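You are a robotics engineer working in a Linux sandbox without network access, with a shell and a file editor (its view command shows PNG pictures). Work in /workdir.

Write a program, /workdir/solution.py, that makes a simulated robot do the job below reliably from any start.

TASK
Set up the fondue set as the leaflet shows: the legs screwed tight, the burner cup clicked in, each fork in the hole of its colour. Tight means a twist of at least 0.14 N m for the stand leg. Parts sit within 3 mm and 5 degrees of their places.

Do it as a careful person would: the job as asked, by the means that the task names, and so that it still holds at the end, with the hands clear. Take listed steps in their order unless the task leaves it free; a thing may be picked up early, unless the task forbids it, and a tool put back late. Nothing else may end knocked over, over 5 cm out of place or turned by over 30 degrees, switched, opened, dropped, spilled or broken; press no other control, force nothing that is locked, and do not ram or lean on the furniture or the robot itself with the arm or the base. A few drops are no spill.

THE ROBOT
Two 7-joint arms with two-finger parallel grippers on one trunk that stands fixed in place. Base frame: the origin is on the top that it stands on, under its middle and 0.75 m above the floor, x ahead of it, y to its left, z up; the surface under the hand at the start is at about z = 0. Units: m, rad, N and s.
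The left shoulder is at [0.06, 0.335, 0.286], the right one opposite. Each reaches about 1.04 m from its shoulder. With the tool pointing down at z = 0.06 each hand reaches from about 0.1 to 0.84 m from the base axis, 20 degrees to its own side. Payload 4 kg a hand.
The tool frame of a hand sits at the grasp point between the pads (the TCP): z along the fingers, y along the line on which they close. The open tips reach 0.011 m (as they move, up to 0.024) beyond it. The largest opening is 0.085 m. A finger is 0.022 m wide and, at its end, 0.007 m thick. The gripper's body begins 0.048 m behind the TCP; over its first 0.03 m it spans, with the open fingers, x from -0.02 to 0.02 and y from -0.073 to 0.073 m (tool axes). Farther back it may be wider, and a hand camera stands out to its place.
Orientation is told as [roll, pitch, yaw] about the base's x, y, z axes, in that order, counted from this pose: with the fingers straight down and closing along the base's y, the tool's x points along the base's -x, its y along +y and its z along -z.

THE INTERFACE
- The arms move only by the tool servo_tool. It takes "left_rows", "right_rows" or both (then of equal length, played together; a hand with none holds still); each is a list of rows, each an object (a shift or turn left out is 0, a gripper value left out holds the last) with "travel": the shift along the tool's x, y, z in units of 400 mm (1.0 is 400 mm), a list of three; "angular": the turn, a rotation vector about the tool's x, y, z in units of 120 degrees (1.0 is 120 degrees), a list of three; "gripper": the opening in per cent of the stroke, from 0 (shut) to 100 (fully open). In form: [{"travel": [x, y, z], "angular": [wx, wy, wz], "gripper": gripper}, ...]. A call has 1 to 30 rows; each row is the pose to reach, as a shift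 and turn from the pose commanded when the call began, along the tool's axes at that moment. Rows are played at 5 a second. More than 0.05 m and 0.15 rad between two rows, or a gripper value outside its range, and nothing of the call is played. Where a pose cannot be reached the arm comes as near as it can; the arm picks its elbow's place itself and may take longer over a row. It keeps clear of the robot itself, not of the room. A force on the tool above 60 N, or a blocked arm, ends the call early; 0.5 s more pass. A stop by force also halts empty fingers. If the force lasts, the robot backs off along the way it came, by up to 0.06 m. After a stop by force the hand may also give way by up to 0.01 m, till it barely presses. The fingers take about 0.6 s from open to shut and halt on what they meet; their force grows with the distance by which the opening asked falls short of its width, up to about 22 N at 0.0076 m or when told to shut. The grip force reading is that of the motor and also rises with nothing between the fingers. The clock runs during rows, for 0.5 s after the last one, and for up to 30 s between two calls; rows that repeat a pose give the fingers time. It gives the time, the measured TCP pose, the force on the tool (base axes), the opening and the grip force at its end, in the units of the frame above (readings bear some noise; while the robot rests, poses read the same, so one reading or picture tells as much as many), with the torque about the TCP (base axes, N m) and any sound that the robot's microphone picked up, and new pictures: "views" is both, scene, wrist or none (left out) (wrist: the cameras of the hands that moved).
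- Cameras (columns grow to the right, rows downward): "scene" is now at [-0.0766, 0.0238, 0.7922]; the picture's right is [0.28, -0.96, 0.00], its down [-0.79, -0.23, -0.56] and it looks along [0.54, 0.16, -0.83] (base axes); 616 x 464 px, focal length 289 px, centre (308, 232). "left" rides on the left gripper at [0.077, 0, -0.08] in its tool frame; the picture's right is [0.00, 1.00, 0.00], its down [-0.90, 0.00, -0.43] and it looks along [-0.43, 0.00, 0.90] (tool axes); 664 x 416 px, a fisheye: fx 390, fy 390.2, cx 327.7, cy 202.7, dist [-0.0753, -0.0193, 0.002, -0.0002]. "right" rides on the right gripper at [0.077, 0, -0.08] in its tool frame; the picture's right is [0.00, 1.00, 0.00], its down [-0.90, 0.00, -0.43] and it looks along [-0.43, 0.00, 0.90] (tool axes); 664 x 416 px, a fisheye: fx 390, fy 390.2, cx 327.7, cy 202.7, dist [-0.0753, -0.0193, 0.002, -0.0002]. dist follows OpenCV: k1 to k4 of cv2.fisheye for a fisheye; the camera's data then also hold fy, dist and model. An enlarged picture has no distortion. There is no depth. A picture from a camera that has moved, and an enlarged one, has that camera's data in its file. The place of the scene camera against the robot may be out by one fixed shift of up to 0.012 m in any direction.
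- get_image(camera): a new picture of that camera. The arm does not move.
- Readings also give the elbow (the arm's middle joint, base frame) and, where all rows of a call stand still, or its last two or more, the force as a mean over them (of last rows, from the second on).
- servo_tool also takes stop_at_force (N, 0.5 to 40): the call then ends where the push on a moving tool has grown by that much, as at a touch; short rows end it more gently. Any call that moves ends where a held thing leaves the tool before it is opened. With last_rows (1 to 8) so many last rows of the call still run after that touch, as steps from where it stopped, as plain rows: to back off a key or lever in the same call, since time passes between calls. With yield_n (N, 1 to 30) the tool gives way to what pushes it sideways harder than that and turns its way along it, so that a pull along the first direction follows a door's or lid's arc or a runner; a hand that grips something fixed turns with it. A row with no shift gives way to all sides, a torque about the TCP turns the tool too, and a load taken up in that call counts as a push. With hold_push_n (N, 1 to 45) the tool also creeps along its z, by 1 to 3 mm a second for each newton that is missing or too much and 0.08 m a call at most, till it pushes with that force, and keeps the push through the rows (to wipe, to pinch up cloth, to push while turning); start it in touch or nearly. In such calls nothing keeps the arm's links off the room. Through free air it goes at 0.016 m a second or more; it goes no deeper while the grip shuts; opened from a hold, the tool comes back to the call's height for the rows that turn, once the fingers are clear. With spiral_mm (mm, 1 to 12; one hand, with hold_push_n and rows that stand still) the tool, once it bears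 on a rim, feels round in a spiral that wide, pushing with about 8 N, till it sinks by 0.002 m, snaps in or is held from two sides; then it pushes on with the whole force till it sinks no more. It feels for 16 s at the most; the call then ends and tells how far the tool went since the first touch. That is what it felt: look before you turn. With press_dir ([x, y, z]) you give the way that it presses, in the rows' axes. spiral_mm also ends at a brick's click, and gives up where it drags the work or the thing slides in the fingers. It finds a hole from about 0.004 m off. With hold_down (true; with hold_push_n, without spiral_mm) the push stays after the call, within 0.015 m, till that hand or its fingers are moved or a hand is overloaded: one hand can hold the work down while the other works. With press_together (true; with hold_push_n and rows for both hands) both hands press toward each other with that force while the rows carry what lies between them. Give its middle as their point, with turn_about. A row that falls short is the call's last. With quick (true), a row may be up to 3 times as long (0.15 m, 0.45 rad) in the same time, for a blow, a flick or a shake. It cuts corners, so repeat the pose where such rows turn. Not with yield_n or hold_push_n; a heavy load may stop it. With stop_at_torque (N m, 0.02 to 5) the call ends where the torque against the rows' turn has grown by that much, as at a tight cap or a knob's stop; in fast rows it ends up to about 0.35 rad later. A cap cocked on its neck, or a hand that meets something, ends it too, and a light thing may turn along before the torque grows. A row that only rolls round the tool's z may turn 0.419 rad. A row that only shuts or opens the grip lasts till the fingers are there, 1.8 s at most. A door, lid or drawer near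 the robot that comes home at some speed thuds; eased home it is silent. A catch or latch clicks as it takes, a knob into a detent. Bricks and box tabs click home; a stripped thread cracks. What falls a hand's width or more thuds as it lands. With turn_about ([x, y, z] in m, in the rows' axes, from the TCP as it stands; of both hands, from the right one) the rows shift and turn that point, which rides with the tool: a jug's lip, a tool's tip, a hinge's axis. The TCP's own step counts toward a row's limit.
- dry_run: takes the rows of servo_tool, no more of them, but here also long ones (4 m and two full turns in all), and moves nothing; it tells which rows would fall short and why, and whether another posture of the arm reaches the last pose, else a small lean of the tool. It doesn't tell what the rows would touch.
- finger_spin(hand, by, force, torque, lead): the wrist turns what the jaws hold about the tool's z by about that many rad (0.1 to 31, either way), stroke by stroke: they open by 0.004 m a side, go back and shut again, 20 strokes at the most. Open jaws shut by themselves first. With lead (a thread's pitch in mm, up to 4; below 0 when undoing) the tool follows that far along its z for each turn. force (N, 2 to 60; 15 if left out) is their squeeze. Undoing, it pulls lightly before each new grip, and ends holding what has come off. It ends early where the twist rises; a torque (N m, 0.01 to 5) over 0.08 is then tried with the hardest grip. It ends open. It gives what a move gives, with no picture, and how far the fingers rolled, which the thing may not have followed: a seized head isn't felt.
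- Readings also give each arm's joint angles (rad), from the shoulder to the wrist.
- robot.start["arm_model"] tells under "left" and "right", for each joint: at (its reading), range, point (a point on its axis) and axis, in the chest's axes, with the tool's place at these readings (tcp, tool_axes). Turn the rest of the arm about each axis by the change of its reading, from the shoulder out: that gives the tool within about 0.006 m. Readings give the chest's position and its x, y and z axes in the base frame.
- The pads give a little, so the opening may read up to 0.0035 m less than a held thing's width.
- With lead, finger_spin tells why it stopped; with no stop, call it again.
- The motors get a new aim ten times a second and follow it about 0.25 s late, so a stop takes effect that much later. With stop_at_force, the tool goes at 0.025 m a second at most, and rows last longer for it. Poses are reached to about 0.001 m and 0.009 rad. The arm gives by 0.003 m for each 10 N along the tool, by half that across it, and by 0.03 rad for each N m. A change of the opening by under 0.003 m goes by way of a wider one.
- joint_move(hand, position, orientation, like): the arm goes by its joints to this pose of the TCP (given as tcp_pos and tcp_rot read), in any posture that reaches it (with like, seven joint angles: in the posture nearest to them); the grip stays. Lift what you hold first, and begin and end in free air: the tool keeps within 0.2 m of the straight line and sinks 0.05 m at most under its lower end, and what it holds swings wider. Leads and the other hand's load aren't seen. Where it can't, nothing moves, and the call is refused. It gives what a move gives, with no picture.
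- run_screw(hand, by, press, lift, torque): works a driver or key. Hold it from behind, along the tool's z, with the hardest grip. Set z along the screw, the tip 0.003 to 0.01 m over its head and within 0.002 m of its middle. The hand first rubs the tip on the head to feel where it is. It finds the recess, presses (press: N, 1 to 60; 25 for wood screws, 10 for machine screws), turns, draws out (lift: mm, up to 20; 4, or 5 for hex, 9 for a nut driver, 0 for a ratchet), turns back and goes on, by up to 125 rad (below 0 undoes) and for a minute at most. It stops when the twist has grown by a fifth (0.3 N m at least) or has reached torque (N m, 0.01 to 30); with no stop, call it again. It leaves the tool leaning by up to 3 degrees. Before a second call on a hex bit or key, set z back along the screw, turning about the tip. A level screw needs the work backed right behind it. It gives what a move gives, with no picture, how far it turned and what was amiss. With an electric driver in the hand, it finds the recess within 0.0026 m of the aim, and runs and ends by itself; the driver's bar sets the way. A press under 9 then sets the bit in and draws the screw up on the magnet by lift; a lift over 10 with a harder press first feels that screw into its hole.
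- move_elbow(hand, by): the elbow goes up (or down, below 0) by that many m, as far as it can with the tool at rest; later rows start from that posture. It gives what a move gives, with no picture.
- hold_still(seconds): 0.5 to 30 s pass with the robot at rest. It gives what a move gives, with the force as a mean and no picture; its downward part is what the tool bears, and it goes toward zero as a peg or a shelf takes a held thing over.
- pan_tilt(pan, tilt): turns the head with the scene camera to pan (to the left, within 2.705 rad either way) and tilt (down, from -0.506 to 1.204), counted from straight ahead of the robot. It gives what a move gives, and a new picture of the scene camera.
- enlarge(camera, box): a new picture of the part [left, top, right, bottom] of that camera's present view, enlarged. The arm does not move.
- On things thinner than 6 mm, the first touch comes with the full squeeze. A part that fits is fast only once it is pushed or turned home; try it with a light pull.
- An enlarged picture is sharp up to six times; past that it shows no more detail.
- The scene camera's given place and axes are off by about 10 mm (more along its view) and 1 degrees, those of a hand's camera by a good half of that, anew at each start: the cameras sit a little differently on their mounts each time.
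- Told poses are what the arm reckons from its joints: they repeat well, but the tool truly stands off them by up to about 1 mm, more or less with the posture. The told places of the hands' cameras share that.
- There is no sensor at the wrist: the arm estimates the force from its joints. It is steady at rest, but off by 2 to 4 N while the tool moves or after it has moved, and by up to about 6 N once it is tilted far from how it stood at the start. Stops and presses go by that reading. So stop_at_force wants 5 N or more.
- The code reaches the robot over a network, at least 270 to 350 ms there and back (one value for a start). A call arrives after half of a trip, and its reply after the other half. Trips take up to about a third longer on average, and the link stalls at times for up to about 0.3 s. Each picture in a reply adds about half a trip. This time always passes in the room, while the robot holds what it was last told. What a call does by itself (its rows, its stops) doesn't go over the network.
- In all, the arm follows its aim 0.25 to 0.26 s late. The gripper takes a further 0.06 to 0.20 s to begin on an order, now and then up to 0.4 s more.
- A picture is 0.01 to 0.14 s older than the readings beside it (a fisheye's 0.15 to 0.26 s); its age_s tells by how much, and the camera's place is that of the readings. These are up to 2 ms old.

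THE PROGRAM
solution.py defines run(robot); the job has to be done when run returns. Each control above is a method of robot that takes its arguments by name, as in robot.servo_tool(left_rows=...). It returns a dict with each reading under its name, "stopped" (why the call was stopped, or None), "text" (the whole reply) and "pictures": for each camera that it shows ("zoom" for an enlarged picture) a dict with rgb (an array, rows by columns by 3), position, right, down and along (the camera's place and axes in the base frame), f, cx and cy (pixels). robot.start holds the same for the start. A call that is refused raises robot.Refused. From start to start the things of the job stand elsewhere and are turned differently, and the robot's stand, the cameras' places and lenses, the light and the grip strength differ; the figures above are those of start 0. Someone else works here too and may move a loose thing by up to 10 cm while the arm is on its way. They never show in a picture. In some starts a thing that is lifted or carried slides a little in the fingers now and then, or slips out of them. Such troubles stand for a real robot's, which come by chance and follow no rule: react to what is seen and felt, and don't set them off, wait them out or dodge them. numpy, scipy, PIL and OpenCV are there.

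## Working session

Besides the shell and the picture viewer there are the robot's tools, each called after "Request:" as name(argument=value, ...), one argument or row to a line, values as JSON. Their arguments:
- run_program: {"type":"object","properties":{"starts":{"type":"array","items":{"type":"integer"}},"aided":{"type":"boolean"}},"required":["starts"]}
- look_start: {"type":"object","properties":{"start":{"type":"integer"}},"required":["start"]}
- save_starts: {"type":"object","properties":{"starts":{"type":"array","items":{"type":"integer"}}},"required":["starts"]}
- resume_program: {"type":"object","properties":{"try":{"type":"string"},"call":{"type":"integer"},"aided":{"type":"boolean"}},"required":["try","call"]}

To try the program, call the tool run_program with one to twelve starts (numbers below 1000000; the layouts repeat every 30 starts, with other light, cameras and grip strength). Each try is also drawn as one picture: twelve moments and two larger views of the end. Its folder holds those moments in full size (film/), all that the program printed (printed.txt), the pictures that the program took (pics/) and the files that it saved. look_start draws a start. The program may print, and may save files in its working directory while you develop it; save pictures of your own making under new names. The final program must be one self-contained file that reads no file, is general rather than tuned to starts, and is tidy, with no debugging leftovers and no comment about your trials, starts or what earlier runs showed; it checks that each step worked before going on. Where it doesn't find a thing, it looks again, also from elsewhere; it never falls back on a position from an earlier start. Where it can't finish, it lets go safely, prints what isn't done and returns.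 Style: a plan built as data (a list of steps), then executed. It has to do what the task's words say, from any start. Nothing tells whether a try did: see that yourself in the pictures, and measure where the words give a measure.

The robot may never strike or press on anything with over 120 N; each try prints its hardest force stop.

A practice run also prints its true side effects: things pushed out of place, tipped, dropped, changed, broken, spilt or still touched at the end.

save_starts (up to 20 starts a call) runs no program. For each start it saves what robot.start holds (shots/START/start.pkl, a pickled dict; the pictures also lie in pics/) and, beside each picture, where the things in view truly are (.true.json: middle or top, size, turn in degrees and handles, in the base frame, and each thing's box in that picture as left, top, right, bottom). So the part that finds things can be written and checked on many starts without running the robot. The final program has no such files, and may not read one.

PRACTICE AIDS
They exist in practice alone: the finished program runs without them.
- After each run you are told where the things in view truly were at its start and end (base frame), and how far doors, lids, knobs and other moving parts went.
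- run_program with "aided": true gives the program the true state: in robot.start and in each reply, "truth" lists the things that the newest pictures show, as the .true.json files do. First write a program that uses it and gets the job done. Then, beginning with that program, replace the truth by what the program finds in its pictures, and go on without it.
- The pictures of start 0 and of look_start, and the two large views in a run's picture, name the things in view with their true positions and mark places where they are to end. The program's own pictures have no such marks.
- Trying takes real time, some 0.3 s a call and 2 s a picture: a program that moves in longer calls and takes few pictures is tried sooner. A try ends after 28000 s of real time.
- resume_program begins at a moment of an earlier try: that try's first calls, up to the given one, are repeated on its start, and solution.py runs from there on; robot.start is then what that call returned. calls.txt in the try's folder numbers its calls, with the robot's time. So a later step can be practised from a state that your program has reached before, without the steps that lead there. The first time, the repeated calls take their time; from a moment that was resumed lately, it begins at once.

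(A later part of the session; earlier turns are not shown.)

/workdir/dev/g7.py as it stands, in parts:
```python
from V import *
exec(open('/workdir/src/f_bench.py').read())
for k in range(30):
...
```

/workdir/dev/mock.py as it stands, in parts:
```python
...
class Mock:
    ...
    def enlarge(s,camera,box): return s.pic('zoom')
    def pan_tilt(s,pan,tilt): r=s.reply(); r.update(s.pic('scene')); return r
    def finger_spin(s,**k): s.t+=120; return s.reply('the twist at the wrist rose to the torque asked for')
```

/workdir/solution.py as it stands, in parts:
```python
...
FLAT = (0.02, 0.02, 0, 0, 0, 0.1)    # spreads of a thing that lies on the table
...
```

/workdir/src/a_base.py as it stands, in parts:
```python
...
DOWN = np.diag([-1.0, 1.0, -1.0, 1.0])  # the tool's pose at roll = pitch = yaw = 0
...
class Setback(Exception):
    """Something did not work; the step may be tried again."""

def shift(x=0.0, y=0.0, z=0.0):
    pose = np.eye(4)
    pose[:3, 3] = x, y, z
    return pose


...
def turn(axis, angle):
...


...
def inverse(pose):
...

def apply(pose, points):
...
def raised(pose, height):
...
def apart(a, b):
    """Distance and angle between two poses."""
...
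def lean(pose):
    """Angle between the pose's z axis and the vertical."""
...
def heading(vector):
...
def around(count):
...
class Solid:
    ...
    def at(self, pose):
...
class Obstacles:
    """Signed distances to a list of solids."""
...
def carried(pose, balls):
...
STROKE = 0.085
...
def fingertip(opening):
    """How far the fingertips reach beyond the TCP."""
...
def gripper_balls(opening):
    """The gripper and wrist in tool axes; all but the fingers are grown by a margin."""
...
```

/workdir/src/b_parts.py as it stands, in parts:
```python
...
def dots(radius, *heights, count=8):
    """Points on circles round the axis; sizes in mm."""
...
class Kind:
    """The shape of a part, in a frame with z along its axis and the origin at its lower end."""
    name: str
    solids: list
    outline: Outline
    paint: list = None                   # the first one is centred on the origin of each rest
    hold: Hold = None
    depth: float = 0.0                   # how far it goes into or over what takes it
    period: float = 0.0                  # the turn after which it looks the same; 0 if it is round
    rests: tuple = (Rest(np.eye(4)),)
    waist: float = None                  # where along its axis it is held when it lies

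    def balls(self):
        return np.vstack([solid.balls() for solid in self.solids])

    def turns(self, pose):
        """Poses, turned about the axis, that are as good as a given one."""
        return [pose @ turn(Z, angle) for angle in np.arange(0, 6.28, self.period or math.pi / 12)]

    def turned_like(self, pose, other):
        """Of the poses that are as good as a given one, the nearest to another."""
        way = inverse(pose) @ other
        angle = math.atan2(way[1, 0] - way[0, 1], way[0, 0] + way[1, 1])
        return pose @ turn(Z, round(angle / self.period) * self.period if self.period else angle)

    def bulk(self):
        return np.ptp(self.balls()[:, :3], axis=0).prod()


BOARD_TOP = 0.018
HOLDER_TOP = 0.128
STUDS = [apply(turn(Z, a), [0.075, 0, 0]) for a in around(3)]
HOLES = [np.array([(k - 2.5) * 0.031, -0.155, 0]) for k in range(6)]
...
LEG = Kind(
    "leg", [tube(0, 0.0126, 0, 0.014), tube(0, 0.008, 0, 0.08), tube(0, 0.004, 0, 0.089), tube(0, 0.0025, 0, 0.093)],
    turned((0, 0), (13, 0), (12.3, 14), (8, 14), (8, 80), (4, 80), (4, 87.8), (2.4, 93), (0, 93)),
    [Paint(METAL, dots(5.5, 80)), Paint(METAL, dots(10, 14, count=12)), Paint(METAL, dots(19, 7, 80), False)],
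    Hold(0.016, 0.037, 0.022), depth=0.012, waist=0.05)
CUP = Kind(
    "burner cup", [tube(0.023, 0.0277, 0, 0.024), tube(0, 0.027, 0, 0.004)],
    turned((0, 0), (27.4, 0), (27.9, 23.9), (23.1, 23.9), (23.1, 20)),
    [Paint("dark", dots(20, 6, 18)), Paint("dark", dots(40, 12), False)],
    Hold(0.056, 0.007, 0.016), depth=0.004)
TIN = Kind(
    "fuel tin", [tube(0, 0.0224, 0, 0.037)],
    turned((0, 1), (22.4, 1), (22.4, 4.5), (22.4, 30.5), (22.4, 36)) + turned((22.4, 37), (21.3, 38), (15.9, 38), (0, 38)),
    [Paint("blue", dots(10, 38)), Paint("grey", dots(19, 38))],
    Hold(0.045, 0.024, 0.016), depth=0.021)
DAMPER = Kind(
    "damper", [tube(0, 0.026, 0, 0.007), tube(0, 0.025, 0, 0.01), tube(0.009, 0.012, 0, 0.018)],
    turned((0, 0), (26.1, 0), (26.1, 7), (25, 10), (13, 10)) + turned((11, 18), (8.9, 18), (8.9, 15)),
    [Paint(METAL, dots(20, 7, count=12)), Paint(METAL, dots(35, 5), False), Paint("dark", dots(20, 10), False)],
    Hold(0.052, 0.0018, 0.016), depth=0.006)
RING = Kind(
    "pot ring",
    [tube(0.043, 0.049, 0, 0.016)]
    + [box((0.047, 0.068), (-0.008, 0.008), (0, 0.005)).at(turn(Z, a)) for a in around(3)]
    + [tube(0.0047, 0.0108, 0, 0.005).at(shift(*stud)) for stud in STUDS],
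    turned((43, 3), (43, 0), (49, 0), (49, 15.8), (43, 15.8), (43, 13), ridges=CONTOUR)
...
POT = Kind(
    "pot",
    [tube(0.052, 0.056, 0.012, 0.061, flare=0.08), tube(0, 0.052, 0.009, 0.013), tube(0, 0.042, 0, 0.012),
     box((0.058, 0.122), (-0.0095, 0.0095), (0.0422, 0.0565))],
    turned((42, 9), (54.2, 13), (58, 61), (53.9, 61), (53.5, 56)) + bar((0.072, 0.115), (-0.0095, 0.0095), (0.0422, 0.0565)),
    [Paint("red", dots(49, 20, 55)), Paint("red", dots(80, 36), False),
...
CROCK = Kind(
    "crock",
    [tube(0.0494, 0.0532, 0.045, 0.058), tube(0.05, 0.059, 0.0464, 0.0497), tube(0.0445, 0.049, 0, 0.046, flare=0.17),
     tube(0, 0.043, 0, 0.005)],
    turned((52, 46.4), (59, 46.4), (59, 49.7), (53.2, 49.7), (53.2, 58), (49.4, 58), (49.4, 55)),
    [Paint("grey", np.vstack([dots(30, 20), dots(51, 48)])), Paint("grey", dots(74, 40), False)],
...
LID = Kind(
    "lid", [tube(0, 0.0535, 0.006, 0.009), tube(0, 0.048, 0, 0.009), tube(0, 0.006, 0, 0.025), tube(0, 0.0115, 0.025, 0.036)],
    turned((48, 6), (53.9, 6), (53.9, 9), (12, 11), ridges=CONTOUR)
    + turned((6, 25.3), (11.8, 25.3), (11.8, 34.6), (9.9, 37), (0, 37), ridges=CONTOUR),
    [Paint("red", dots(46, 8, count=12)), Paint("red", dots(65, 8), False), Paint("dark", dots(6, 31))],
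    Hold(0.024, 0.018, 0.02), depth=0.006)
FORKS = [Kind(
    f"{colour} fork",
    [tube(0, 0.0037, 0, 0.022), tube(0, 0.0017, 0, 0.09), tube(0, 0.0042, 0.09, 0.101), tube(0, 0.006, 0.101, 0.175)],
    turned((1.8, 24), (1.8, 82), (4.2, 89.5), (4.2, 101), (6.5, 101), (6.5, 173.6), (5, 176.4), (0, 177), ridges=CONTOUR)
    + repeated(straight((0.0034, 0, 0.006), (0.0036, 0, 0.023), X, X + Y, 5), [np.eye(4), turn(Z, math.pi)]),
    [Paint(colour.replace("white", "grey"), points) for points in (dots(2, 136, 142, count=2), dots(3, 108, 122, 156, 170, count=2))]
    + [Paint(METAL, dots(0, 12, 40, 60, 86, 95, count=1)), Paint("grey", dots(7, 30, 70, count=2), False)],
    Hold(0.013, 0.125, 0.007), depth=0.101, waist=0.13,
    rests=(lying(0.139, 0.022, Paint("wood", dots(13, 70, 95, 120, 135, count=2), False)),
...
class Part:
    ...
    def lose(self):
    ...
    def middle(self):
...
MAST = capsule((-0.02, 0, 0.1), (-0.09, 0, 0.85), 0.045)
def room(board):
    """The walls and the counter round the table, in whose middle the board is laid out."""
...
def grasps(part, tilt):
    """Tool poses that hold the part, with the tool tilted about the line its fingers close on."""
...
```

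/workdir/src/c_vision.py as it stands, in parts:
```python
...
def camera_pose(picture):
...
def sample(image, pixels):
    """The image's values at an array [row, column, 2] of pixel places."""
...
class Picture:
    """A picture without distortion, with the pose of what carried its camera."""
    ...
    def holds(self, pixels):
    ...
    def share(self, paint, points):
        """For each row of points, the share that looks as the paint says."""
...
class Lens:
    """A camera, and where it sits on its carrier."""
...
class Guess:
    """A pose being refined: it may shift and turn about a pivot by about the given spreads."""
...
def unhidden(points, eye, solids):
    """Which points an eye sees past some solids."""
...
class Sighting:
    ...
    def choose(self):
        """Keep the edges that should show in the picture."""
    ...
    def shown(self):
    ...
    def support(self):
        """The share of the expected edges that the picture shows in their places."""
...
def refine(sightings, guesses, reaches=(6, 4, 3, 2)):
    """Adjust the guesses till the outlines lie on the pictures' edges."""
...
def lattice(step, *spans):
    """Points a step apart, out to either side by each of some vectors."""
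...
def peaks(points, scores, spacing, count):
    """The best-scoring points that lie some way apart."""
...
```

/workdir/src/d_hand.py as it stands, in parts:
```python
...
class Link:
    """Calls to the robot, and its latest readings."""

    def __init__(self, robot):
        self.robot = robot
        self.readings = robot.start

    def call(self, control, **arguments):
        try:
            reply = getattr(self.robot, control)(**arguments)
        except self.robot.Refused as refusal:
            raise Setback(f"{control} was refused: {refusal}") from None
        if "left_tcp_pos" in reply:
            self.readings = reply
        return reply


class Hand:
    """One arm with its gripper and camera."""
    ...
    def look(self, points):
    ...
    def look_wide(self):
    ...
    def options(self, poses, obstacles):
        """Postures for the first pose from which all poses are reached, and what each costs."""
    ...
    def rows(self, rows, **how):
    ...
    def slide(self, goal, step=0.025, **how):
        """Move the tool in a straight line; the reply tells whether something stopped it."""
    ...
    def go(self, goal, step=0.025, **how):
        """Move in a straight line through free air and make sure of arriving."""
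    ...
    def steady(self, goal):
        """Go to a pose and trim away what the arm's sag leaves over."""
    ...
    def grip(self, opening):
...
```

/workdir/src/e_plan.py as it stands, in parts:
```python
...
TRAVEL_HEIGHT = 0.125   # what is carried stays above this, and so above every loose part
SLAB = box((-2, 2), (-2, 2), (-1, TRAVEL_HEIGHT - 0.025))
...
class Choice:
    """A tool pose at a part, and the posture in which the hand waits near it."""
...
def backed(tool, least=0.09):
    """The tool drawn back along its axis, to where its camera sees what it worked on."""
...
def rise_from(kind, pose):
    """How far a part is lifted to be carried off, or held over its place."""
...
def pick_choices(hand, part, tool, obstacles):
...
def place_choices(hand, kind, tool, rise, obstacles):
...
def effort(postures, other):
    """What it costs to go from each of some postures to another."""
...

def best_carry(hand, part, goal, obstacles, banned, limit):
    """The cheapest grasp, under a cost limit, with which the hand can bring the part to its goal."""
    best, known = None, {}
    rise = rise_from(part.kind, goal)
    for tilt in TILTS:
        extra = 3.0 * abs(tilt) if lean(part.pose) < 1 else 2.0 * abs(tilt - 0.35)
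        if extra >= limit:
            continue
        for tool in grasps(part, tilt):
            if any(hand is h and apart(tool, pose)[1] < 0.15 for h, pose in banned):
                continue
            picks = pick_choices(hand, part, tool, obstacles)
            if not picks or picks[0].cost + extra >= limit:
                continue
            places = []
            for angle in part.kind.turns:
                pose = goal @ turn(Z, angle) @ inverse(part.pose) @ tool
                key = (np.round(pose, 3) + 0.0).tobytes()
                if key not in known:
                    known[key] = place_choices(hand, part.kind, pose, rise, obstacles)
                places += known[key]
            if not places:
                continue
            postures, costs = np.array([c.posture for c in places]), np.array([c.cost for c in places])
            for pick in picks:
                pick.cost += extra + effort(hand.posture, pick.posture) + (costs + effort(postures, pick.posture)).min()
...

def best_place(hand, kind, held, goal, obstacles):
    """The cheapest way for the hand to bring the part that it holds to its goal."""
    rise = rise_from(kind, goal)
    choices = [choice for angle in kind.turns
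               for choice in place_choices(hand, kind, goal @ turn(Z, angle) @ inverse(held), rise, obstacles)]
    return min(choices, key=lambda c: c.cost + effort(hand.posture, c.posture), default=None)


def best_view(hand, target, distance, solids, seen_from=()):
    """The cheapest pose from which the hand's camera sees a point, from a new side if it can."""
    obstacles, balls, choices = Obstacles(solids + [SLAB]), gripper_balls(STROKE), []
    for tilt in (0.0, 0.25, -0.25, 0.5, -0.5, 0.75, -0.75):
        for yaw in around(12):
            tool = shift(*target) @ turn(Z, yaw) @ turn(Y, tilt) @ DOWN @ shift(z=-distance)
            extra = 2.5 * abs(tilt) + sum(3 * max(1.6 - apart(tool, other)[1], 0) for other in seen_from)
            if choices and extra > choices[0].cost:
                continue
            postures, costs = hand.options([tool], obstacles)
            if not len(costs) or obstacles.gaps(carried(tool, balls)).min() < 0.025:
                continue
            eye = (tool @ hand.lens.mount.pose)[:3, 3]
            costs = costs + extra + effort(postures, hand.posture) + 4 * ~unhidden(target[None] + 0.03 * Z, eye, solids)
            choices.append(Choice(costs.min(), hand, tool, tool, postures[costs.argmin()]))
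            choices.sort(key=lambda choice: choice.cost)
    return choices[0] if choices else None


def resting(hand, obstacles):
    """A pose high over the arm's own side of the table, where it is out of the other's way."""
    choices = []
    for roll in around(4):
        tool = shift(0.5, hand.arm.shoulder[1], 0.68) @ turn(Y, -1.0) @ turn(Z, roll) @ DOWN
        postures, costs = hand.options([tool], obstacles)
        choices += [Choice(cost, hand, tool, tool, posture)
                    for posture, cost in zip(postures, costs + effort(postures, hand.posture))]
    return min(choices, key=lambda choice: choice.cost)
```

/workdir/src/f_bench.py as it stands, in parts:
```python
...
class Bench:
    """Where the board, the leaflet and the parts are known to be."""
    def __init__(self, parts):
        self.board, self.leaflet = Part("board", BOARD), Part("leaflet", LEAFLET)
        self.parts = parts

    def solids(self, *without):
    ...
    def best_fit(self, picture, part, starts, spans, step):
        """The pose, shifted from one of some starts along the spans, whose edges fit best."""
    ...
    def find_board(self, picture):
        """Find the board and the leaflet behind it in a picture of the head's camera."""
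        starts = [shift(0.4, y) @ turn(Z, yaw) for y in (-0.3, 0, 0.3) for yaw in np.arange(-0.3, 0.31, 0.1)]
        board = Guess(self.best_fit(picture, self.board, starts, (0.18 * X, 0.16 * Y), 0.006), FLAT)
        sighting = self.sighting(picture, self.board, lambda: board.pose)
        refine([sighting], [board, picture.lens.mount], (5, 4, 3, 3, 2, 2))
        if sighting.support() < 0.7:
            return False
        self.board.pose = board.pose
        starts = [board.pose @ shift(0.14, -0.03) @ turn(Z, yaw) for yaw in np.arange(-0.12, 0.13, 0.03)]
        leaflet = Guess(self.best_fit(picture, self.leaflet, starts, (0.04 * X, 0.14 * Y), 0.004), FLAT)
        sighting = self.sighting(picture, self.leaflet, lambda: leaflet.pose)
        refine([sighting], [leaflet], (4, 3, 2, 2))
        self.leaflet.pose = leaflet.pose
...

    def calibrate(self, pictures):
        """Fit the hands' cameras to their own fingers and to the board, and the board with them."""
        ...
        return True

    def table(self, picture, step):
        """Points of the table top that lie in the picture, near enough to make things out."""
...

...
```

```bash
cd /workdir && python3 - <<'E'
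p='/workdir/src/e_plan.py'; s=open(p).read()
s=s.replace('''            for angle in part.kind.turns:
                pose = goal @ turn(Z, angle) @ inverse(part.pose) @ tool
''','''            for end in goals:
                pose = end @ inverse(part.pose) @ tool
''').replace('def best_carry(hand, part, goal, obstacles, banned, limit):','def best_carry(hand, part, goals, obstacles, banned, limit):').replace('''the hand can bring the part to its goal."""
    best, known = None, {}
    rise = rise_from(part.kind, goal)''','''the hand can bring the part to one of some poses."""
    best, known = None, {}
    rise = rise_from(part.kind, goals[0])''')
a=s.index('def best_place('); b=s.index('def best_view(')
s=s[:a]+'''def cheapest(choices):
    return min(choices, key=lambda choice: choice.cost + effort(choice.hand.posture, choice.posture), default=None)


def best_place(hand, kind, held, goals, obstacles):
    """The cheapest way for the hand to bring the part that it holds to one of some poses."""
    rise = rise_from(kind, goals[0])
    return cheapest([choice for goal in goals for choice in place_choices(hand, kind, goal @ inverse(held), rise, obstacles)])


def best_spin(hand, part, obstacles):
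    """The cheapest grasp along the part's axis; the arm must have room for rolling both ways."""
    choices = []
    for tool in grasps(part, 0.0):
        postures = hand.options([tool, tool @ turn(Z, -1.0), tool @ turn(Z, 1.0)], obstacles)[0]
        choices += [choice for choice in pick_choices(hand, part, tool, obstacles)
                    if len(postures) and np.abs(postures - choice.posture).max(1).min() < 0.6]
    return cheapest(choices)


'''+s[b:]
a=s.index('    choices = []\n    for roll in around(4):')
s=s[:a]+'''    choices = []
    for roll in around(4):
        tool = shift(0.5, hand.arm.shoulder[1], 0.68) @ turn(Y, -1.0) @ turn(Z, roll) @ DOWN
        choices += [Choice(cost, hand, tool, tool, posture) for posture, cost in zip(*hand.options([tool], obstacles))]
    return cheapest(choices)
'''
open(p,'w').write(s)

p='/workdir/src/f_bench.py'; s=open(p).read()
s=s.replace('''        self.parts = parts
''','''        self.parts, self.room = parts, []
''')
s=s.replace('''        self.board.pose = board.pose
        return True
''','''        self.board.pose, self.room = board.pose, room(board.pose)
        return True
''')
s=s.replace('''        self.board.pose = board.pose
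        starts = [board.pose @ shift(0.14''','''        self.board.pose, self.room = board.pose, room(board.pose)
        starts = [board.pose @ shift(0.14''')
a=s.index('    def table(self')
s=s[:a]+'''    def move_board(self, pose):
        """The board has been seen at a pose; what is fitted to it goes along."""
        pose = shift(*pose[:2, 3]) @ turn(Z, heading(pose[:, 0]))
        for part in self.parts:
            if part.fitted:
                part.pose = pose @ inverse(self.board.pose) @ part.pose
        self.board.pose = pose

    def track_board(self, pictures):
        """The board's pose as these pictures show it, or None if they show that it is gone."""
        start = self.board.pose
        for searched in (False, True):
            board = Guess(start, (0.003, 0.003, 0.0007, 0.002, 0.002, 0.01))
            sightings = [self.sighting(picture, self.board, lambda: board.pose) for picture in pictures]
            if len(sightings[0].rows) < 40 and not searched:
                return start
            refine(sightings, [board], (8, 6, 4, 3, 2))
            if sightings[0].support() > (0.6 if searched else 0.45):
                self.move_board(board.pose)
                return board.pose
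            if not searched:
                starts = [start @ turn(Z, yaw) for yaw in np.arange(-0.3, 0.31, 0.03)]
                start = self.best_fit(pictures[0], self.board, starts, (0.11 * X, 0.11 * Y), 0.004)
        return None

    # -- loose parts

    def table(self, picture, step):
        """Points of the table top that lie in the picture, near enough to make things out."""
        points = apply(self.board.pose, [-0.07, -0.0425, 0]) + lattice(step, 0.38 * X, 0.6 * Y)
        near = np.linalg.norm(points - picture.pose[:3, 3], axis=1) < 1.9e-3 * picture.focal
        return points[near & picture.holds(picture.spots(points))]

    def take_white(self, picture):
        """Learn from the bare table how the picture's camera shows colours."""
        points = self.table(picture, 0.02)
        points = points[unhidden(points, picture.pose[:3, 3], self.solids() + picture.fingers)]
        if len(points) > 100 or picture.lens.wood is None:
            picture.lens.wood = np.median(sample(picture.rgb, picture.spots(points)[None])[0], 0).astype(np.float32)

    def candidates(self, picture, part, count=4):
        """Poses on the table at which the picture shows the part's colours, each with its odds."""
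        kind, others, found = part.kind, self.solids(part), []
        table = self.table(picture, 0.004)
        for rest in kind.rests:
            core = apply(rest.pose, kind.paint[0].points)
            places = table[picture.share(kind.paint[0], table[:, None] + core) > 0.55]
            if not len(places):
                continue
            middles = places + core.mean(0)
            places = places[(Obstacles(others).gaps(np.c_[middles, np.zeros(len(middles))]) > 0.003)
                            & unhidden(middles, picture.pose[:3, 3], others + picture.fingers)]
            period = kind.period if lean(rest.pose) < 1 else 2 * math.pi
            poses = [turn(Z, yaw) @ rest.pose for yaw in np.arange(0, period + 0.01, 0.08)]
            scores = np.array([np.prod([picture.share(paint, places[:, None] + apply(pose, paint.points))
                                        for paint in (*kind.paint, *rest.paint)], axis=0) for pose in poses])
            best = scores.max(0)
            for k in peaks(places, best, 0.025, count):
                plateau = (best > 0.85 * best[k]) & (np.linalg.norm(places - places[k], axis=1) < 0.025)
                k = np.linalg.norm(places - places[plateau].mean(0), axis=1).argmin()
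                yaws = np.flatnonzero(scores[:, k] >= best[k])
                found.append((best[k], 1.0 if rest is kind.rests[0] else 0.85, shift(*places[k]) @ poses[yaws[len(yaws) // 2]]))
        found.sort(key=lambda entry: -entry[0])
        return [(odds, pose) for score, odds, pose in found[:count] if score > max(0.2, 0.6 * found[0][0])]

    def judge(self, picture, part, start):
        """How sure the picture makes it (0 to 1) that the part is near a pose, and where."""
        guess = Guess(self.best_fit(picture, part, [start], (0.01 * X, 0.01 * Y), 0.002), FLAT)
        sighting = self.sighting(picture, part, lambda: guess.pose)
        if sighting.shown() < 0.3:
            return 0.0, start
        refine([sighting], [guess], (6, 5, 4, 3, 2))
        shares = [sighting.shown()]
        if start[2, 3] < 0.03:
            shares += [picture.share(paint, apply(guess.pose, paint.points)) for paint in part.kind.paint]
        return sighting.support() * np.prod(np.minimum(np.array(shares) / 0.7, 1)), guess.pose

    def search(self, picture, parts):
        """Look for some parts in a picture, the large ones first, and keep the surest finds."""
        self.take_white(picture)
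        for part in sorted(parts, key=lambda part: (-part.kind.bulk(), part.sure)):
            for odds, start in self.candidates(picture, part):
                sure, pose = self.judge(picture, part, start)
                if odds * sure > max(part.sure, 0.55):
                    part.sure, part.pose = odds * sure, pose

    def review(self, picture, wanted):
        """Check that a wanted part, and the loose ones in full view, are still in their places."""
        self.take_white(picture)
        for part in self.parts:
            if part.pose is None or (part.fitted and part is not wanted):
                continue
            near = np.linalg.norm(part.middle() - picture.pose[:3, 3]) < 0.4
            if part is wanted or (near and self.sighting(picture, part, lambda: part.pose).shown() > 0.85):
                sure, pose = self.judge(picture, part, part.pose)
                if sure > 0.5:
                    part.sure, part.pose = sure, pose
                elif part is wanted or sure < 0.25:
                    part.lose()
        self.search(picture, [part for part in self.parts if part.pose is None or (part is wanted and part.kind in FORKS)])

    def pinpoint(self, picture, part):
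        """Measure a part from close by; False if it is not where it was."""
        spreads = (0.002, 0.002, 0.002, 0.01, 0.01, 0.02) if lean(part.pose) > 1 else (0.002, 0.002, 0, 0, 0, 0.02)
        guess = Guess(part.pose, spreads, shift(*part.middle()))
        sighting = self.sighting(picture, part, lambda: guess.pose)
        refine([sighting], [guess], (10, 8, 6, 4, 3, 2))
        if sighting.support() < 0.4:
            return False
        part.pose = guess.pose
        return True

    # -- parts in the hand and in their places

    def in_hand(self, pictures, part, held):
        """The pose of a held part in the tool's axes, or None if the pictures do not show it."""
        tool, pads = pictures[0].carrier, shift(z=0.012)
        for searched in (False, True):
            guess = Guess(held, (0.002, 0.0005, 0.002, 0.02, 0.03, 0.02), pads)
            sightings = [self.sighting(picture, part, lambda: tool @ guess.pose) for picture in pictures]
            refine(sightings, [guess], (10, 8, 6, 4, 3, 2))
            if max(sighting.support() for sighting in sightings) > 0.5:
                return guess.pose
            if not searched:
                starts = [tool @ pads @ turn(Y, angle) @ inverse(pads) @ held for angle in np.arange(-0.6, 0.61, 0.04)]
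                held = inverse(tool) @ self.best_fit(pictures[0], part, starts, 0.03 * tool[:3, [0, 2]].T, 0.0015)
        return None

    def sits(self, pictures, part, place):
        """Whether the pictures show the part in its place on the board. Its pose is set as they show it."""
        board = self.track_board(pictures)
        if board is None:
            raise Setback("the board is not where it was")
        goal = part.kind.turned_like(board @ place, part.pose)
        start = goal
        for searched in (False, True):
            guess = Guess(start, (0.002, 0.002, 0.0015, 0.03, 0.03, 0.05))
            sightings = [self.sighting(picture, part, lambda: guess.pose) for picture in pictures]
            refine(sightings, [guess], (8, 6, 4, 3, 2))
            if max(sighting.support() for sighting in sightings) > 0.5:
                distance, angle = apart(guess.pose, part.kind.turned_like(goal, guess.pose))
                part.fitted = distance < 0.0025 and angle < 0.065
                part.pose = part.kind.turned_like(self.board.pose @ place, goal) if part.fitted else guess.pose
                return part.fitted
            if not searched:
                starts = [raised(goal, height) @ turn(Z, yaw) for height in (0, 0.005, 0.01, 0.015)
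                          for yaw in (np.arange(-0.3, 0.31, 0.06) if part.kind.period else [0])]
                start = self.best_fit(pictures[0], part, starts, (0.015 * X, 0.015 * Y), 0.0015)
        part.lose()
        return False
'''
open(p,'w').write(s)
E
cat > src/g_job.py <<'E'


# ------------------------------------------------------------------------------ the job

@dataclass
class Step:
    action: Callable
    part: str
    kind: Kind
    place: np.ndarray       # in the board's frame
    text: str


@dataclass
class Load:
    """A part in a hand, and its pose in the tool's axes."""
    hand: Hand
    part: Part
    held: np.ndarray


THREAD_PITCH, THREAD_LENGTH = 0.001, 0.004
TWIST = 0.24        # N m; well over the 0.14 that counts as tight
TOUCH = 7           # N
SURVEY = [(0.47, 0.38), (0.16, 0.4), (0.16, 0.12)]     # x, and y out from the board's middle


class Job:
    def __init__(self, robot, plan):
        self.link = Link(robot)
        self.hands = [Hand(self.link, name) for name in ("left", "right")]
        self.head = Lens(self.link, "scene", camera_pose(robot.start["pictures"]["scene"]), [0.01, 0.01, 0.02] + [0.012] * 3)
        self.parts = {step.part: Part(step.part, step.kind) for step in plan}
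        self.bench = Bench(list(self.parts.values()))
        self.parked = {hand: resting(hand, Obstacles([MAST])) for hand in self.hands}
        self.load, self.banned = None, []

    # -- getting about

    def other(self, hand):
        return self.hands[hand is self.hands[0]]

    def solids(self, hand, *without, planning=True):
        """What is in a hand's way; for planning, the other arm is taken to be parked."""
        other = self.other(hand)
        arm = other.solids(self.parked[other].posture if planning else other.posture)
        return self.bench.solids(*without) + self.bench.room + [MAST] + arm

    def obstacles(self, hand, *without):
        return Obstacles(self.solids(hand, *without))

    def travel(self, choice):
        hand, load = choice.hand, self.load
        balls, without = gripper_balls(hand.opening), []
        if load and load.hand is hand:
            balls, without = np.vstack([balls, carried(load.held, load.part.kind.balls())]), [load.part]
        if np.abs(hand.posture - choice.posture).max() < 0.25 and apart(hand.pose, choice.waiting)[0] < 0.02:
            hand.go(choice.waiting)
        else:
            hand.travel(choice.waiting, choice.posture, balls, Obstacles(self.solids(hand, *without, planning=False) + [SLAB]))

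    def park(self, hand):
        if np.linalg.norm(hand.pose[:3, 3] - self.parked[hand].tool[:3, 3]) > 0.02:
            self.parked[hand] = resting(hand, Obstacles(self.bench.room + [MAST]))
            self.travel(self.parked[hand])

    def bring(self, choice):
        self.park(self.other(choice.hand))
        self.travel(choice)

    def view(self, hands, target, distance, seen_from):
        """A picture of the table round a point, from a side from which it has not been seen."""
        choices = [best_view(hand, target, distance, self.solids(hand), seen_from) for hand in hands]
        choice = min(filter(None, choices), key=lambda choice: choice.cost, default=None)
        if choice is None:
            return None
        self.bring(choice)
        seen_from.append(choice.tool)
        return choice.hand.look_wide()

    # -- finding things

    def find_board(self):
        """Find the board with the head's camera; if need be, move the arms away and turn the head."""
        data = self.link.robot.start["pictures"]["scene"]
        for pan in (0.0, 0.35, -0.35, None):
            if self.bench.find_board(Picture(data, self.head, camera_pose(data))):
                return
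            if pan is None:
                raise Setback("the board and the leaflet were not found")
            for hand in self.hands:
                self.park(hand)
            data = self.link.call("pan_tilt", pan=pan, tilt=0.95)["pictures"]["scene"]

    def survey(self, step):
        """Find the board, fit the hands' cameras to it, and look the table over for the parts."""
        self.find_board()
        pictures = []
        for hand, side in zip(self.hands, (1, -1)):
            hand.grip(0.05)
            seen_from, fits = [], 0
            while fits < 2:
                if len(seen_from) == 5:
                    raise Setback(f"the {hand.name} camera does not show the board clearly")
                picture = self.view([hand], apply(self.bench.board.pose, [0, -0.04, 0.02]), 0.24, seen_from)
                if picture is None:
                    raise Setback(f"the {hand.name} hand cannot get over the board")
                if self.bench.calibrate(pictures + [picture]):
                    pictures.append(picture)
                    fits += 1
            hand.grip(STROKE)
            for picture in pictures[-2:]:
                self.bench.search(picture, self.unsure())
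            for target in self.lookouts(side):
                if picture := self.unsure() and self.view([hand], target, 0.33, []):
                    self.bench.search(picture, self.unsure())
        self.find_lost()

    def unsure(self):
        return [part for part in self.bench.parts if part.sure < 0.75]

    def lookouts(self, side):
        return [np.array([x, self.bench.board.pose[1, 3] - 0.04 + side * y, 0]) for x, y in SURVEY]

    def find_lost(self):
        """Look for each part whose place is not known: where it last was, then everywhere."""
        seen_from = {}
        for distance in (0.28, 0.33, 0.2):
            targets = [part.lost_at for part in self.bench.parts if part.pose is None and part.lost_at is not None] * 2
            targets += [apply(self.bench.board.pose, [0, -0.04, 0]), *self.lookouts(1), *self.lookouts(-1)]
            for target in targets:
                lost = [part for part in self.bench.parts if part.pose is None]
                if not lost:
                    return
                if picture := self.view(self.hands, target, distance, seen_from.setdefault(tuple(target), [])):
                    self.bench.search(picture, lost)
        for part in self.bench.parts:
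            if part.pose is None:
                raise Hopeless(f"the {part.name} was not found")

    def check_board(self):
        """Look at the board from above, in case that it has been moved."""
        seen_from = []
        for distance in (0.26, 0.3, 0.34):
            picture = self.view(self.hands, apply(self.bench.board.pose, [0, -0.04, 0.04]), distance, seen_from)
            if picture and self.bench.track_board([picture]) is not None:
                return
        raise Hopeless("the board was not found again")

    # -- taking hold

    def choose_carry(self, part, goals):
        """The best grasp by either hand; of parts that are alike, the handiest one is taken."""
        best, handiest = None, part
        for twin in self.bench.parts:
            if twin.kind is part.kind and not twin.fitted:
                for hand in sorted(self.hands, key=lambda hand: np.linalg.norm(hand.pose[:3, 3] - twin.middle())):
                    choice = best_carry(hand, twin, goals, self.obstacles(hand, twin), self.banned, best.cost if best else 20)
                    if choice:
                        best, handiest = choice, twin
        part.pose, handiest.pose = handiest.pose, part.pose
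        return best

    def reach(self, part, choose):
        """Bring open fingers round a part, by the grasp that choose() gives. Returns the hand."""
        hold = part.kind.hold
        for _ in range(6):
            self.find_lost()
            choice = choose()
            if choice is None:
                self.banned.clear()
                raise Setback(f"no way was found to take hold of the {part.name}")
            hand, planned = choice.hand, part.pose
            hand.grip(hold.width + hold.slack)
            self.bring(choice)
            self.bench.review(hand.look_wide(), part)
            if any(other.pose is None for other in self.bench.parts):
                continue
            part.pose = part.kind.turned_like(part.pose, planned)
            grasp = inverse(planned) @ choice.tool
            distance, angle = apart(part.pose, planned)
            if distance > 0.01 or angle > 0.1 or not pick_choices(hand, part, part.pose @ grasp, self.obstacles(hand, part)):
                continue
            points = apply(inverse(grasp), part.kind.balls()[:, :3])
            clear = fingertip(hold.width) - points[np.abs(points[:, 0]) < 0.02, 2].min() + 0.01
            hand.go(part.pose @ grasp @ shift(z=-clear), 0.015)
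            if not self.bench.pinpoint(hand.look(carried(part.pose, part.kind.balls())[:, :3]), part):
                hand.go(choice.waiting)
                continue
            tool = part.pose @ grasp
            hand.go(tool @ shift(z=-clear))
            if hand.slide(tool, 0.005, stop_at_force=9)["stopped"] and apart(hand.pose, tool)[0] > 0.003:
                self.banned.append((hand, tool))
                raise Setback(f"the fingers met something on their way to the {part.name}")
            hand.steady(tool)
            return hand
        raise Setback(f"the {part.name} does not stay where it is seen")

    def pick(self, part, goals):
        """Take a part up so that it can be brought to one of some poses."""
        hand = self.reach(part, lambda: self.choose_carry(part, goals()))
        tool = hand.pose
        hand.grip(0)
        if abs(hand.opening - part.kind.hold.width) > 0.003:
            self.banned.append((hand, tool))
            hand.grip(part.kind.hold.width + part.kind.hold.slack)
            raise Setback(f"the fingers did not close on the {part.name}")
        self.load = Load(hand, part, inverse(tool) @ part.pose)
        rise, part.pose = rise_from(part.kind, part.pose), None
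        hand.go(raised(tool, 0.02), 0.005)
        hand.go(raised(tool, rise), 0.015)

    # -- putting down

    def look_in_hand(self, *points):
        """Measure the held part anew. Returns the pictures."""
        load = self.load
        hand, part = load.hand, load.part
        if hand.opening < part.kind.hold.width / 2:
            raise Setback(f"the {part.name} has slipped from the fingers")
        pictures = [hand.look_wide(), hand.look(np.vstack([apply(hand.pose @ load.held, part.kind.balls()[:, :3]), *points]))]
        held = self.bench.in_hand(pictures, part, load.held)
        if held is None:
            raise Setback(f"the {part.name} is not seen in the fingers as it was taken")
        load.held = held
        for picture in pictures:
            picture.fingers += [solid.at(hand.pose @ held) for solid in part.kind.solids]
        return pictures

    def aim(self, place):
        """Look at the held part and the board together. Returns the tool pose that seats the part."""
        load = self.load
        kind, seat = load.part.kind, self.bench.board.pose @ place
        near = np.linalg.norm((load.hand.pose @ load.held - seat)[:3, 3]) < kind.depth + 0.02
        board = self.bench.track_board(self.look_in_hand(*[apply(seat, dots(15, 1000 * kind.depth))] * near))
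        if board is None:
            raise Setback("the board is not where it was")
        return kind.turned_like(board @ place, load.hand.pose @ load.held) @ inverse(load.held)

    def carry_over(self, place):
        """Bring the held part over its place. Returns the tool pose that seats it."""
        load = self.load
        hand, kind = load.hand, load.part.kind
        for _ in range(4):
            choice = best_place(hand, kind, load.held, kind.turns(self.bench.board.pose @ place), self.obstacles(hand))
            if choice is None:
                raise Setback(f"the {load.part.name} cannot be put in as it is held")
            self.bring(choice)
            tool = self.aim(place)
            distance, angle = apart(tool, choice.tool)
            if distance < 0.006 and angle < 0.08:
                return tool
        raise Setback(f"the {load.part.name} keeps moving in the fingers")

    def lower(self, tool, step=0.002):
        """Lower the held part till it touches. Returns how far over the given pose the tool then is."""
        hand = self.load.hand
        hand.slide(raised(tool, -0.006), step, stop_at_force=TOUCH)
        return hand.pose[2, 3] - tool[2, 3]

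    def insert(self, place):
        """Put the held part into its place; if it lands on the rim, look again, and then feel for the place."""
        hand, kind = self.load.hand, self.load.part.kind
        tool, hover = self.carry_over(place), kind.depth + 0.008
        for attempt in range(4):
            for _ in range(3):
                hand.steady(raised(tool, hover))
                before, tool = tool, self.aim(place)
                if apart(tool, before)[0] < 0.0015:
                    break
            hand.steady(raised(tool, hover))
            short = self.lower(tool, 0.002 if kind.depth < 0.03 else 0.004)
            if short > kind.play and attempt:
                hand.rows([{}] * 5, hold_push_n=8, spiral_mm=4, press_dir=(-hand.pose[2, :3]).tolist())
                short = hand.pose[2, 3] - tool[2, 3]
            if -0.004 < short < kind.play:
                return
            hand.go(raised(hand.pose, hover - short), 0.005)
        raise Setback(f"the {self.load.part.name} does not go into its place")

    def let_go(self):
        """Open the fingers a little and draw them away from the part that they held."""
        load, self.load = self.load, None
        hand, hold = load.hand, load.part.kind.hold
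        load.part.pose = hand.pose @ load.held
        hand.grip(hold.width + min(hold.slack, 0.012))
        hand.go(backed(hand.pose), 0.012)
        return hand

    def confirm(self, hand, part, place):
        points = carried(part.pose, part.kind.balls())[:, :3]
        if not self.bench.sits([hand.look_wide(), hand.look(points)], part, place):
            raise Setback(f"the {part.name} does not sit in its place")

    def set_aside(self):
        """Put the held part down on a free spot of the table."""
        load = self.load
        hand, kind = load.hand, load.part.kind
        rest = kind.rests[-1 if kind in FORKS else 0].pose
        spots = apply(self.bench.board.pose, [-0.07, -0.04, 0]) + lattice(0.04, 0.2 * X, 0.5 * Y)
        size = np.linalg.norm(apply(rest, kind.balls()[:, :3])[:, :2], axis=1).max()
        gaps = Obstacles([s for s in self.solids(hand) + self.bench.spent]).gaps(np.c_[spots + 0.01 * Z, np.full(len(spots), size)])
        costs = np.linalg.norm(spots - [0.3, hand.arm.shoulder[1] / 2, 0], axis=1) - 5 * gaps
        for k in np.argsort(costs)[:40]:
            goals = [shift(*spots[k]) @ turn(Z, yaw) @ rest for yaw in around(12)]
            if choice := gaps[k] > 0.01 and best_place(hand, kind, load.held, goals, self.obstacles(hand)):
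                self.bring(choice)
                hand.go(raised(choice.tool, 0.05))
                self.lower(raised(choice.tool, -0.004), 0.003)
                self.let_go()
                load.part.pose = min(goals, key=lambda goal: apart(goal, load.part.pose)[1])
                return
        raise Hopeless(f"there is no free spot for the {load.part.name}")

    # -- the steps' actions

    def put(self, step, place):
        """Bring a step's part to a place on the board, and keep hold of it."""
        part = self.parts[step.part]
        part.fitted = False
        self.pick(part, lambda: part.kind.turns(self.bench.board.pose @ place))
        self.insert(place)
        return part

    def fit(self, step):
        part = self.put(step, step.place)
        self.confirm(self.let_go(), part, step.place)

    def click(self, step):
        """Put a part in and press it till it clicks."""
        self.link.heard.clear()
        part, hand = self.put(step, step.place), self.load.hand
        for force in (15, 30):
            if "snap" not in self.link.heard:
                hand.rows([{}] * 8, hold_push_n=force, press_dir=(-hand.pose[2, :3]).tolist())
        clicked = "snap" in self.link.heard
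        self.confirm(self.let_go(), part, step.place)
        if not clicked:
            raise Setback(f"the {part.name} did not click")

    def screw(self, step):
        """Stand a part on its stud and turn it till the twist has risen."""
        part, loose = self.parts[step.part], raised(step.place, THREAD_LENGTH)
        if not part.fitted:
            self.put(step, loose)
            self.confirm(self.let_go(), part, loose)
        hand = self.reach(part, lambda: cheapest(filter(None, [best_spin(hand, part, self.obstacles(hand, part))
                                                               for hand in self.hands])))
        for _ in range(3):
            reply = self.link.call("finger_spin", hand=hand.name, by=31, force=22, torque=TWIST, lead=1000 * THREAD_PITCH)
            if reply["stopped"]:
                break
        hand.go(backed(hand.pose), 0.012)
        if "rose to the torque" not in reply["text"]:
            raise Setback(f"the {part.name} did not come tight: {reply['stopped']}")
        self.confirm(hand, part, step.place)

    def inspect(self, step):
        """Clear both hands away."""
        for hand in self.hands:
            self.park(hand)

    # -- when something has gone wrong

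    def recover(self):
        """Get back to empty hands in free air."""
        load = self.load
        if load:
            hand, part = load.hand, load.part
            hand.grip(0)
            if hand.opening < part.kind.hold.width / 2:
                part.pose, self.load = hand.pose @ load.held, None
                part.lose()
            else:
                hand.slide(raised(hand.pose, max(rise_from(part.kind, hand.pose @ load.held), 0)), 0.01)
                self.set_aside()
        for hand in self.hands:
            if hand.pose[2, 3] < TRAVEL_HEIGHT + 0.02 or self.obstacles(hand).gaps(carried(hand.pose, gripper_balls(hand.opening))).min() < 0.015:
                hand.slide(backed(hand.pose), 0.012, stop_at_force=15)

    def do(self, step):
        for attempt in range(6):
            try:
                if attempt:
                    self.recover()
                    if attempt > 1 and self.bench.board.pose is not None:
                        self.check_board()
                step.action(self, step)
                self.banned.clear()
                return
            except Setback as setback:
                print(f"{step.text}: {setback}")
        raise Hopeless("it failed too often")
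E
cat > src/h_run.py <<'E'


# ------------------------------------------------------------------------------ the plan

PLAN = [
    Step(Job.survey, None, None, None, "find the board and the parts"),
    *[Step(Job.screw, f"{nth} leg", LEG, shift(*stud) @ shift(z=BOARD_TOP), f"screw the {nth} leg on")
      for nth, stud in zip(("first", "second", "third"), STUDS)],
    Step(Job.click, "burner cup", CUP, shift(z=BOARD_TOP), "click the burner cup in"),
    Step(Job.fit, "fuel tin", TIN, shift(z=0.022), "put the fuel tin into the cup"),
    Step(Job.fit, "damper", DAMPER, shift(z=0.053), "put the damper on the tin"),
    Step(Job.fit, "pot ring", RING, shift(z=0.098), "put the pot ring on the legs"),
    Step(Job.fit, "pot", POT, shift(z=0.105) @ turn(Z, math.radians(110)), "put the pot on the ring"),
    Step(Job.fit, "crock", CROCK, shift(z=0.12), "put the crock into the pot"),
    Step(Job.fit, "lid", LID, shift(z=0.172), "put the lid on"),
    *[Step(Job.fit, fork.name, fork, shift(*hole) @ shift(z=HOLDER_TOP - fork.depth), f"put the {fork.name} into its hole")
      for fork, hole in zip(FORKS, HOLES)],
    Step(Job.inspect, None, None, None, "look the set over and clear the hands away"),
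]


def run(robot):
    cv2.setNumThreads(1)
    job = Job(robot, [step for step in PLAN if step.part])
    for done, step in enumerate(PLAN):
        try:
            job.do(step)
        except Hopeless as reason:
            print(f"Stopped: {reason}. Not done: " + "; ".join(step.text for step in PLAN[done:]))
            return
    print("The fondue set is set up.")
E
python3 - <<'E'
p='/workdir/src/a_base.py'; s=open(p).read()
s=s.replace('''def shift(x=0.0''','''class Hopeless(Exception):
    """The job cannot be finished."""


def shift(x=0.0''',1)
open(p,'w').write(s)
p='/workdir/src/d_hand.py'; s=open(p).read()
s=s.replace('''"""Calls to the robot, and its latest readings."""''','''"""Calls to the robot, its latest readings and the sounds that it has heard."""''').replace('''        self.readings = robot.start
''','''        self.readings, self.heard = robot.start, set()
''').replace('''            self.readings = reply
''','''            self.readings = reply
        self.heard.update(str(reply.get("heard", "")).replace(",", " ").split())
''')
open(p,'w').write(s)
p='/workdir/src/b_parts.py'; s=open(p).read()
s=s.replace('''    period: float = 0.0 ''','''    play: float = 0.003                  # from how far over its place it may be let go
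    period: float = 0.0 ''')
s=s.replace('depth=0.012, waist=0.05','depth=0.008, waist=0.05').replace('depth=0.101, waist','depth=0.101, play=0.02, waist')
open(p,'w').write(s)
p='/workdir/src/f_bench.py'; s=open(p).read()
s=s.replace('''        self.parts, self.room = parts, []
''','''        self.parts, self.room = parts, []
        self.spent = []     # where forks have lain, and their rack may still be
''')
open(p,'w').write(s)
p='/workdir/src/g_job.py'; s=open(p).read()
s=s.replace('''        rise, part.pose = rise_from''','''        if part.kind in FORKS:
            self.bench.spent += part.solids()[len(part.kind.solids):]
        rise, part.pose = rise_from''').replace('[s for s in self.solids(hand) + self.bench.spent]','self.solids(hand) + self.bench.spent')
open(p,'w').write(s)
E
```

```text
(no output)
```

```bash
cd /workdir/dev; wc -l ../src/*; sed -i 's/Bench.find_board=fb; //' t3.py; export OMP_NUM_THREADS=1 OPENBLAS_NUM_THREADS=1; timeout 500 python3 t3.py a 3 0 2>&1 | tail -12; grep -v -E "lower|# [0-9]" /tmp/outa.txt | head -44
```

```text
  109 ../src/a2_outline.py
  278 ../src/a_base.py
  207 ../src/b_parts.py
  262 ../src/c_vision.py
  175 ../src/d_hand.py
  146 ../src/e_plan.py
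  216 ../src/f_bench.py
  411 ../src/g_job.py
   31 ../src/h_run.py
 1835 total
  File "/workdir/dev/t3.py", line 34, in <module>
    builtins.print('start',s,len(T),end=': '); run(m); builtins.print('   t %.0f calls %d cpu %.0f'%(m.t,m.n,time.process_time()-t0),flush=True)
                                               ~~~^^^
  File "<string>", line 1892, in run
  File "<string>", line 1861, in _d
  File "<string>", line 1799, in do
  File "<string>", line 1756, in screw
  File "<string>", line 1733, in put
  File "<string>", line 1669, in insert
  File "<string>", line 1654, in carry_over
  File "<string>", line 1640, in aim
TypeError: can't multiply sequence by non-int of type 'numpy.bool'
#### start 3
== find the board and the parts #0 t 0.0 cpu 0
== screw the first leg on #16 t 55.2 cpu 1
   choose_carry #16 left cost 1.1 tilt 0.00 at [ 204.0 -231.0    0.0] cpu 2.6 
Traceback (most recent call last):
  File "<string>", line 1861, in _d
  File "<string>", line 1799, in do
  File "<string>", line 1756, in screw
  File "<string>", line 1733, in put
  File "<string>", line 1669, in insert
  File "<string>", line 1654, in carry_over
  File "<string>", line 1640, in aim
TypeError: can't multiply sequence by non-int of type 'numpy.bool'
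```

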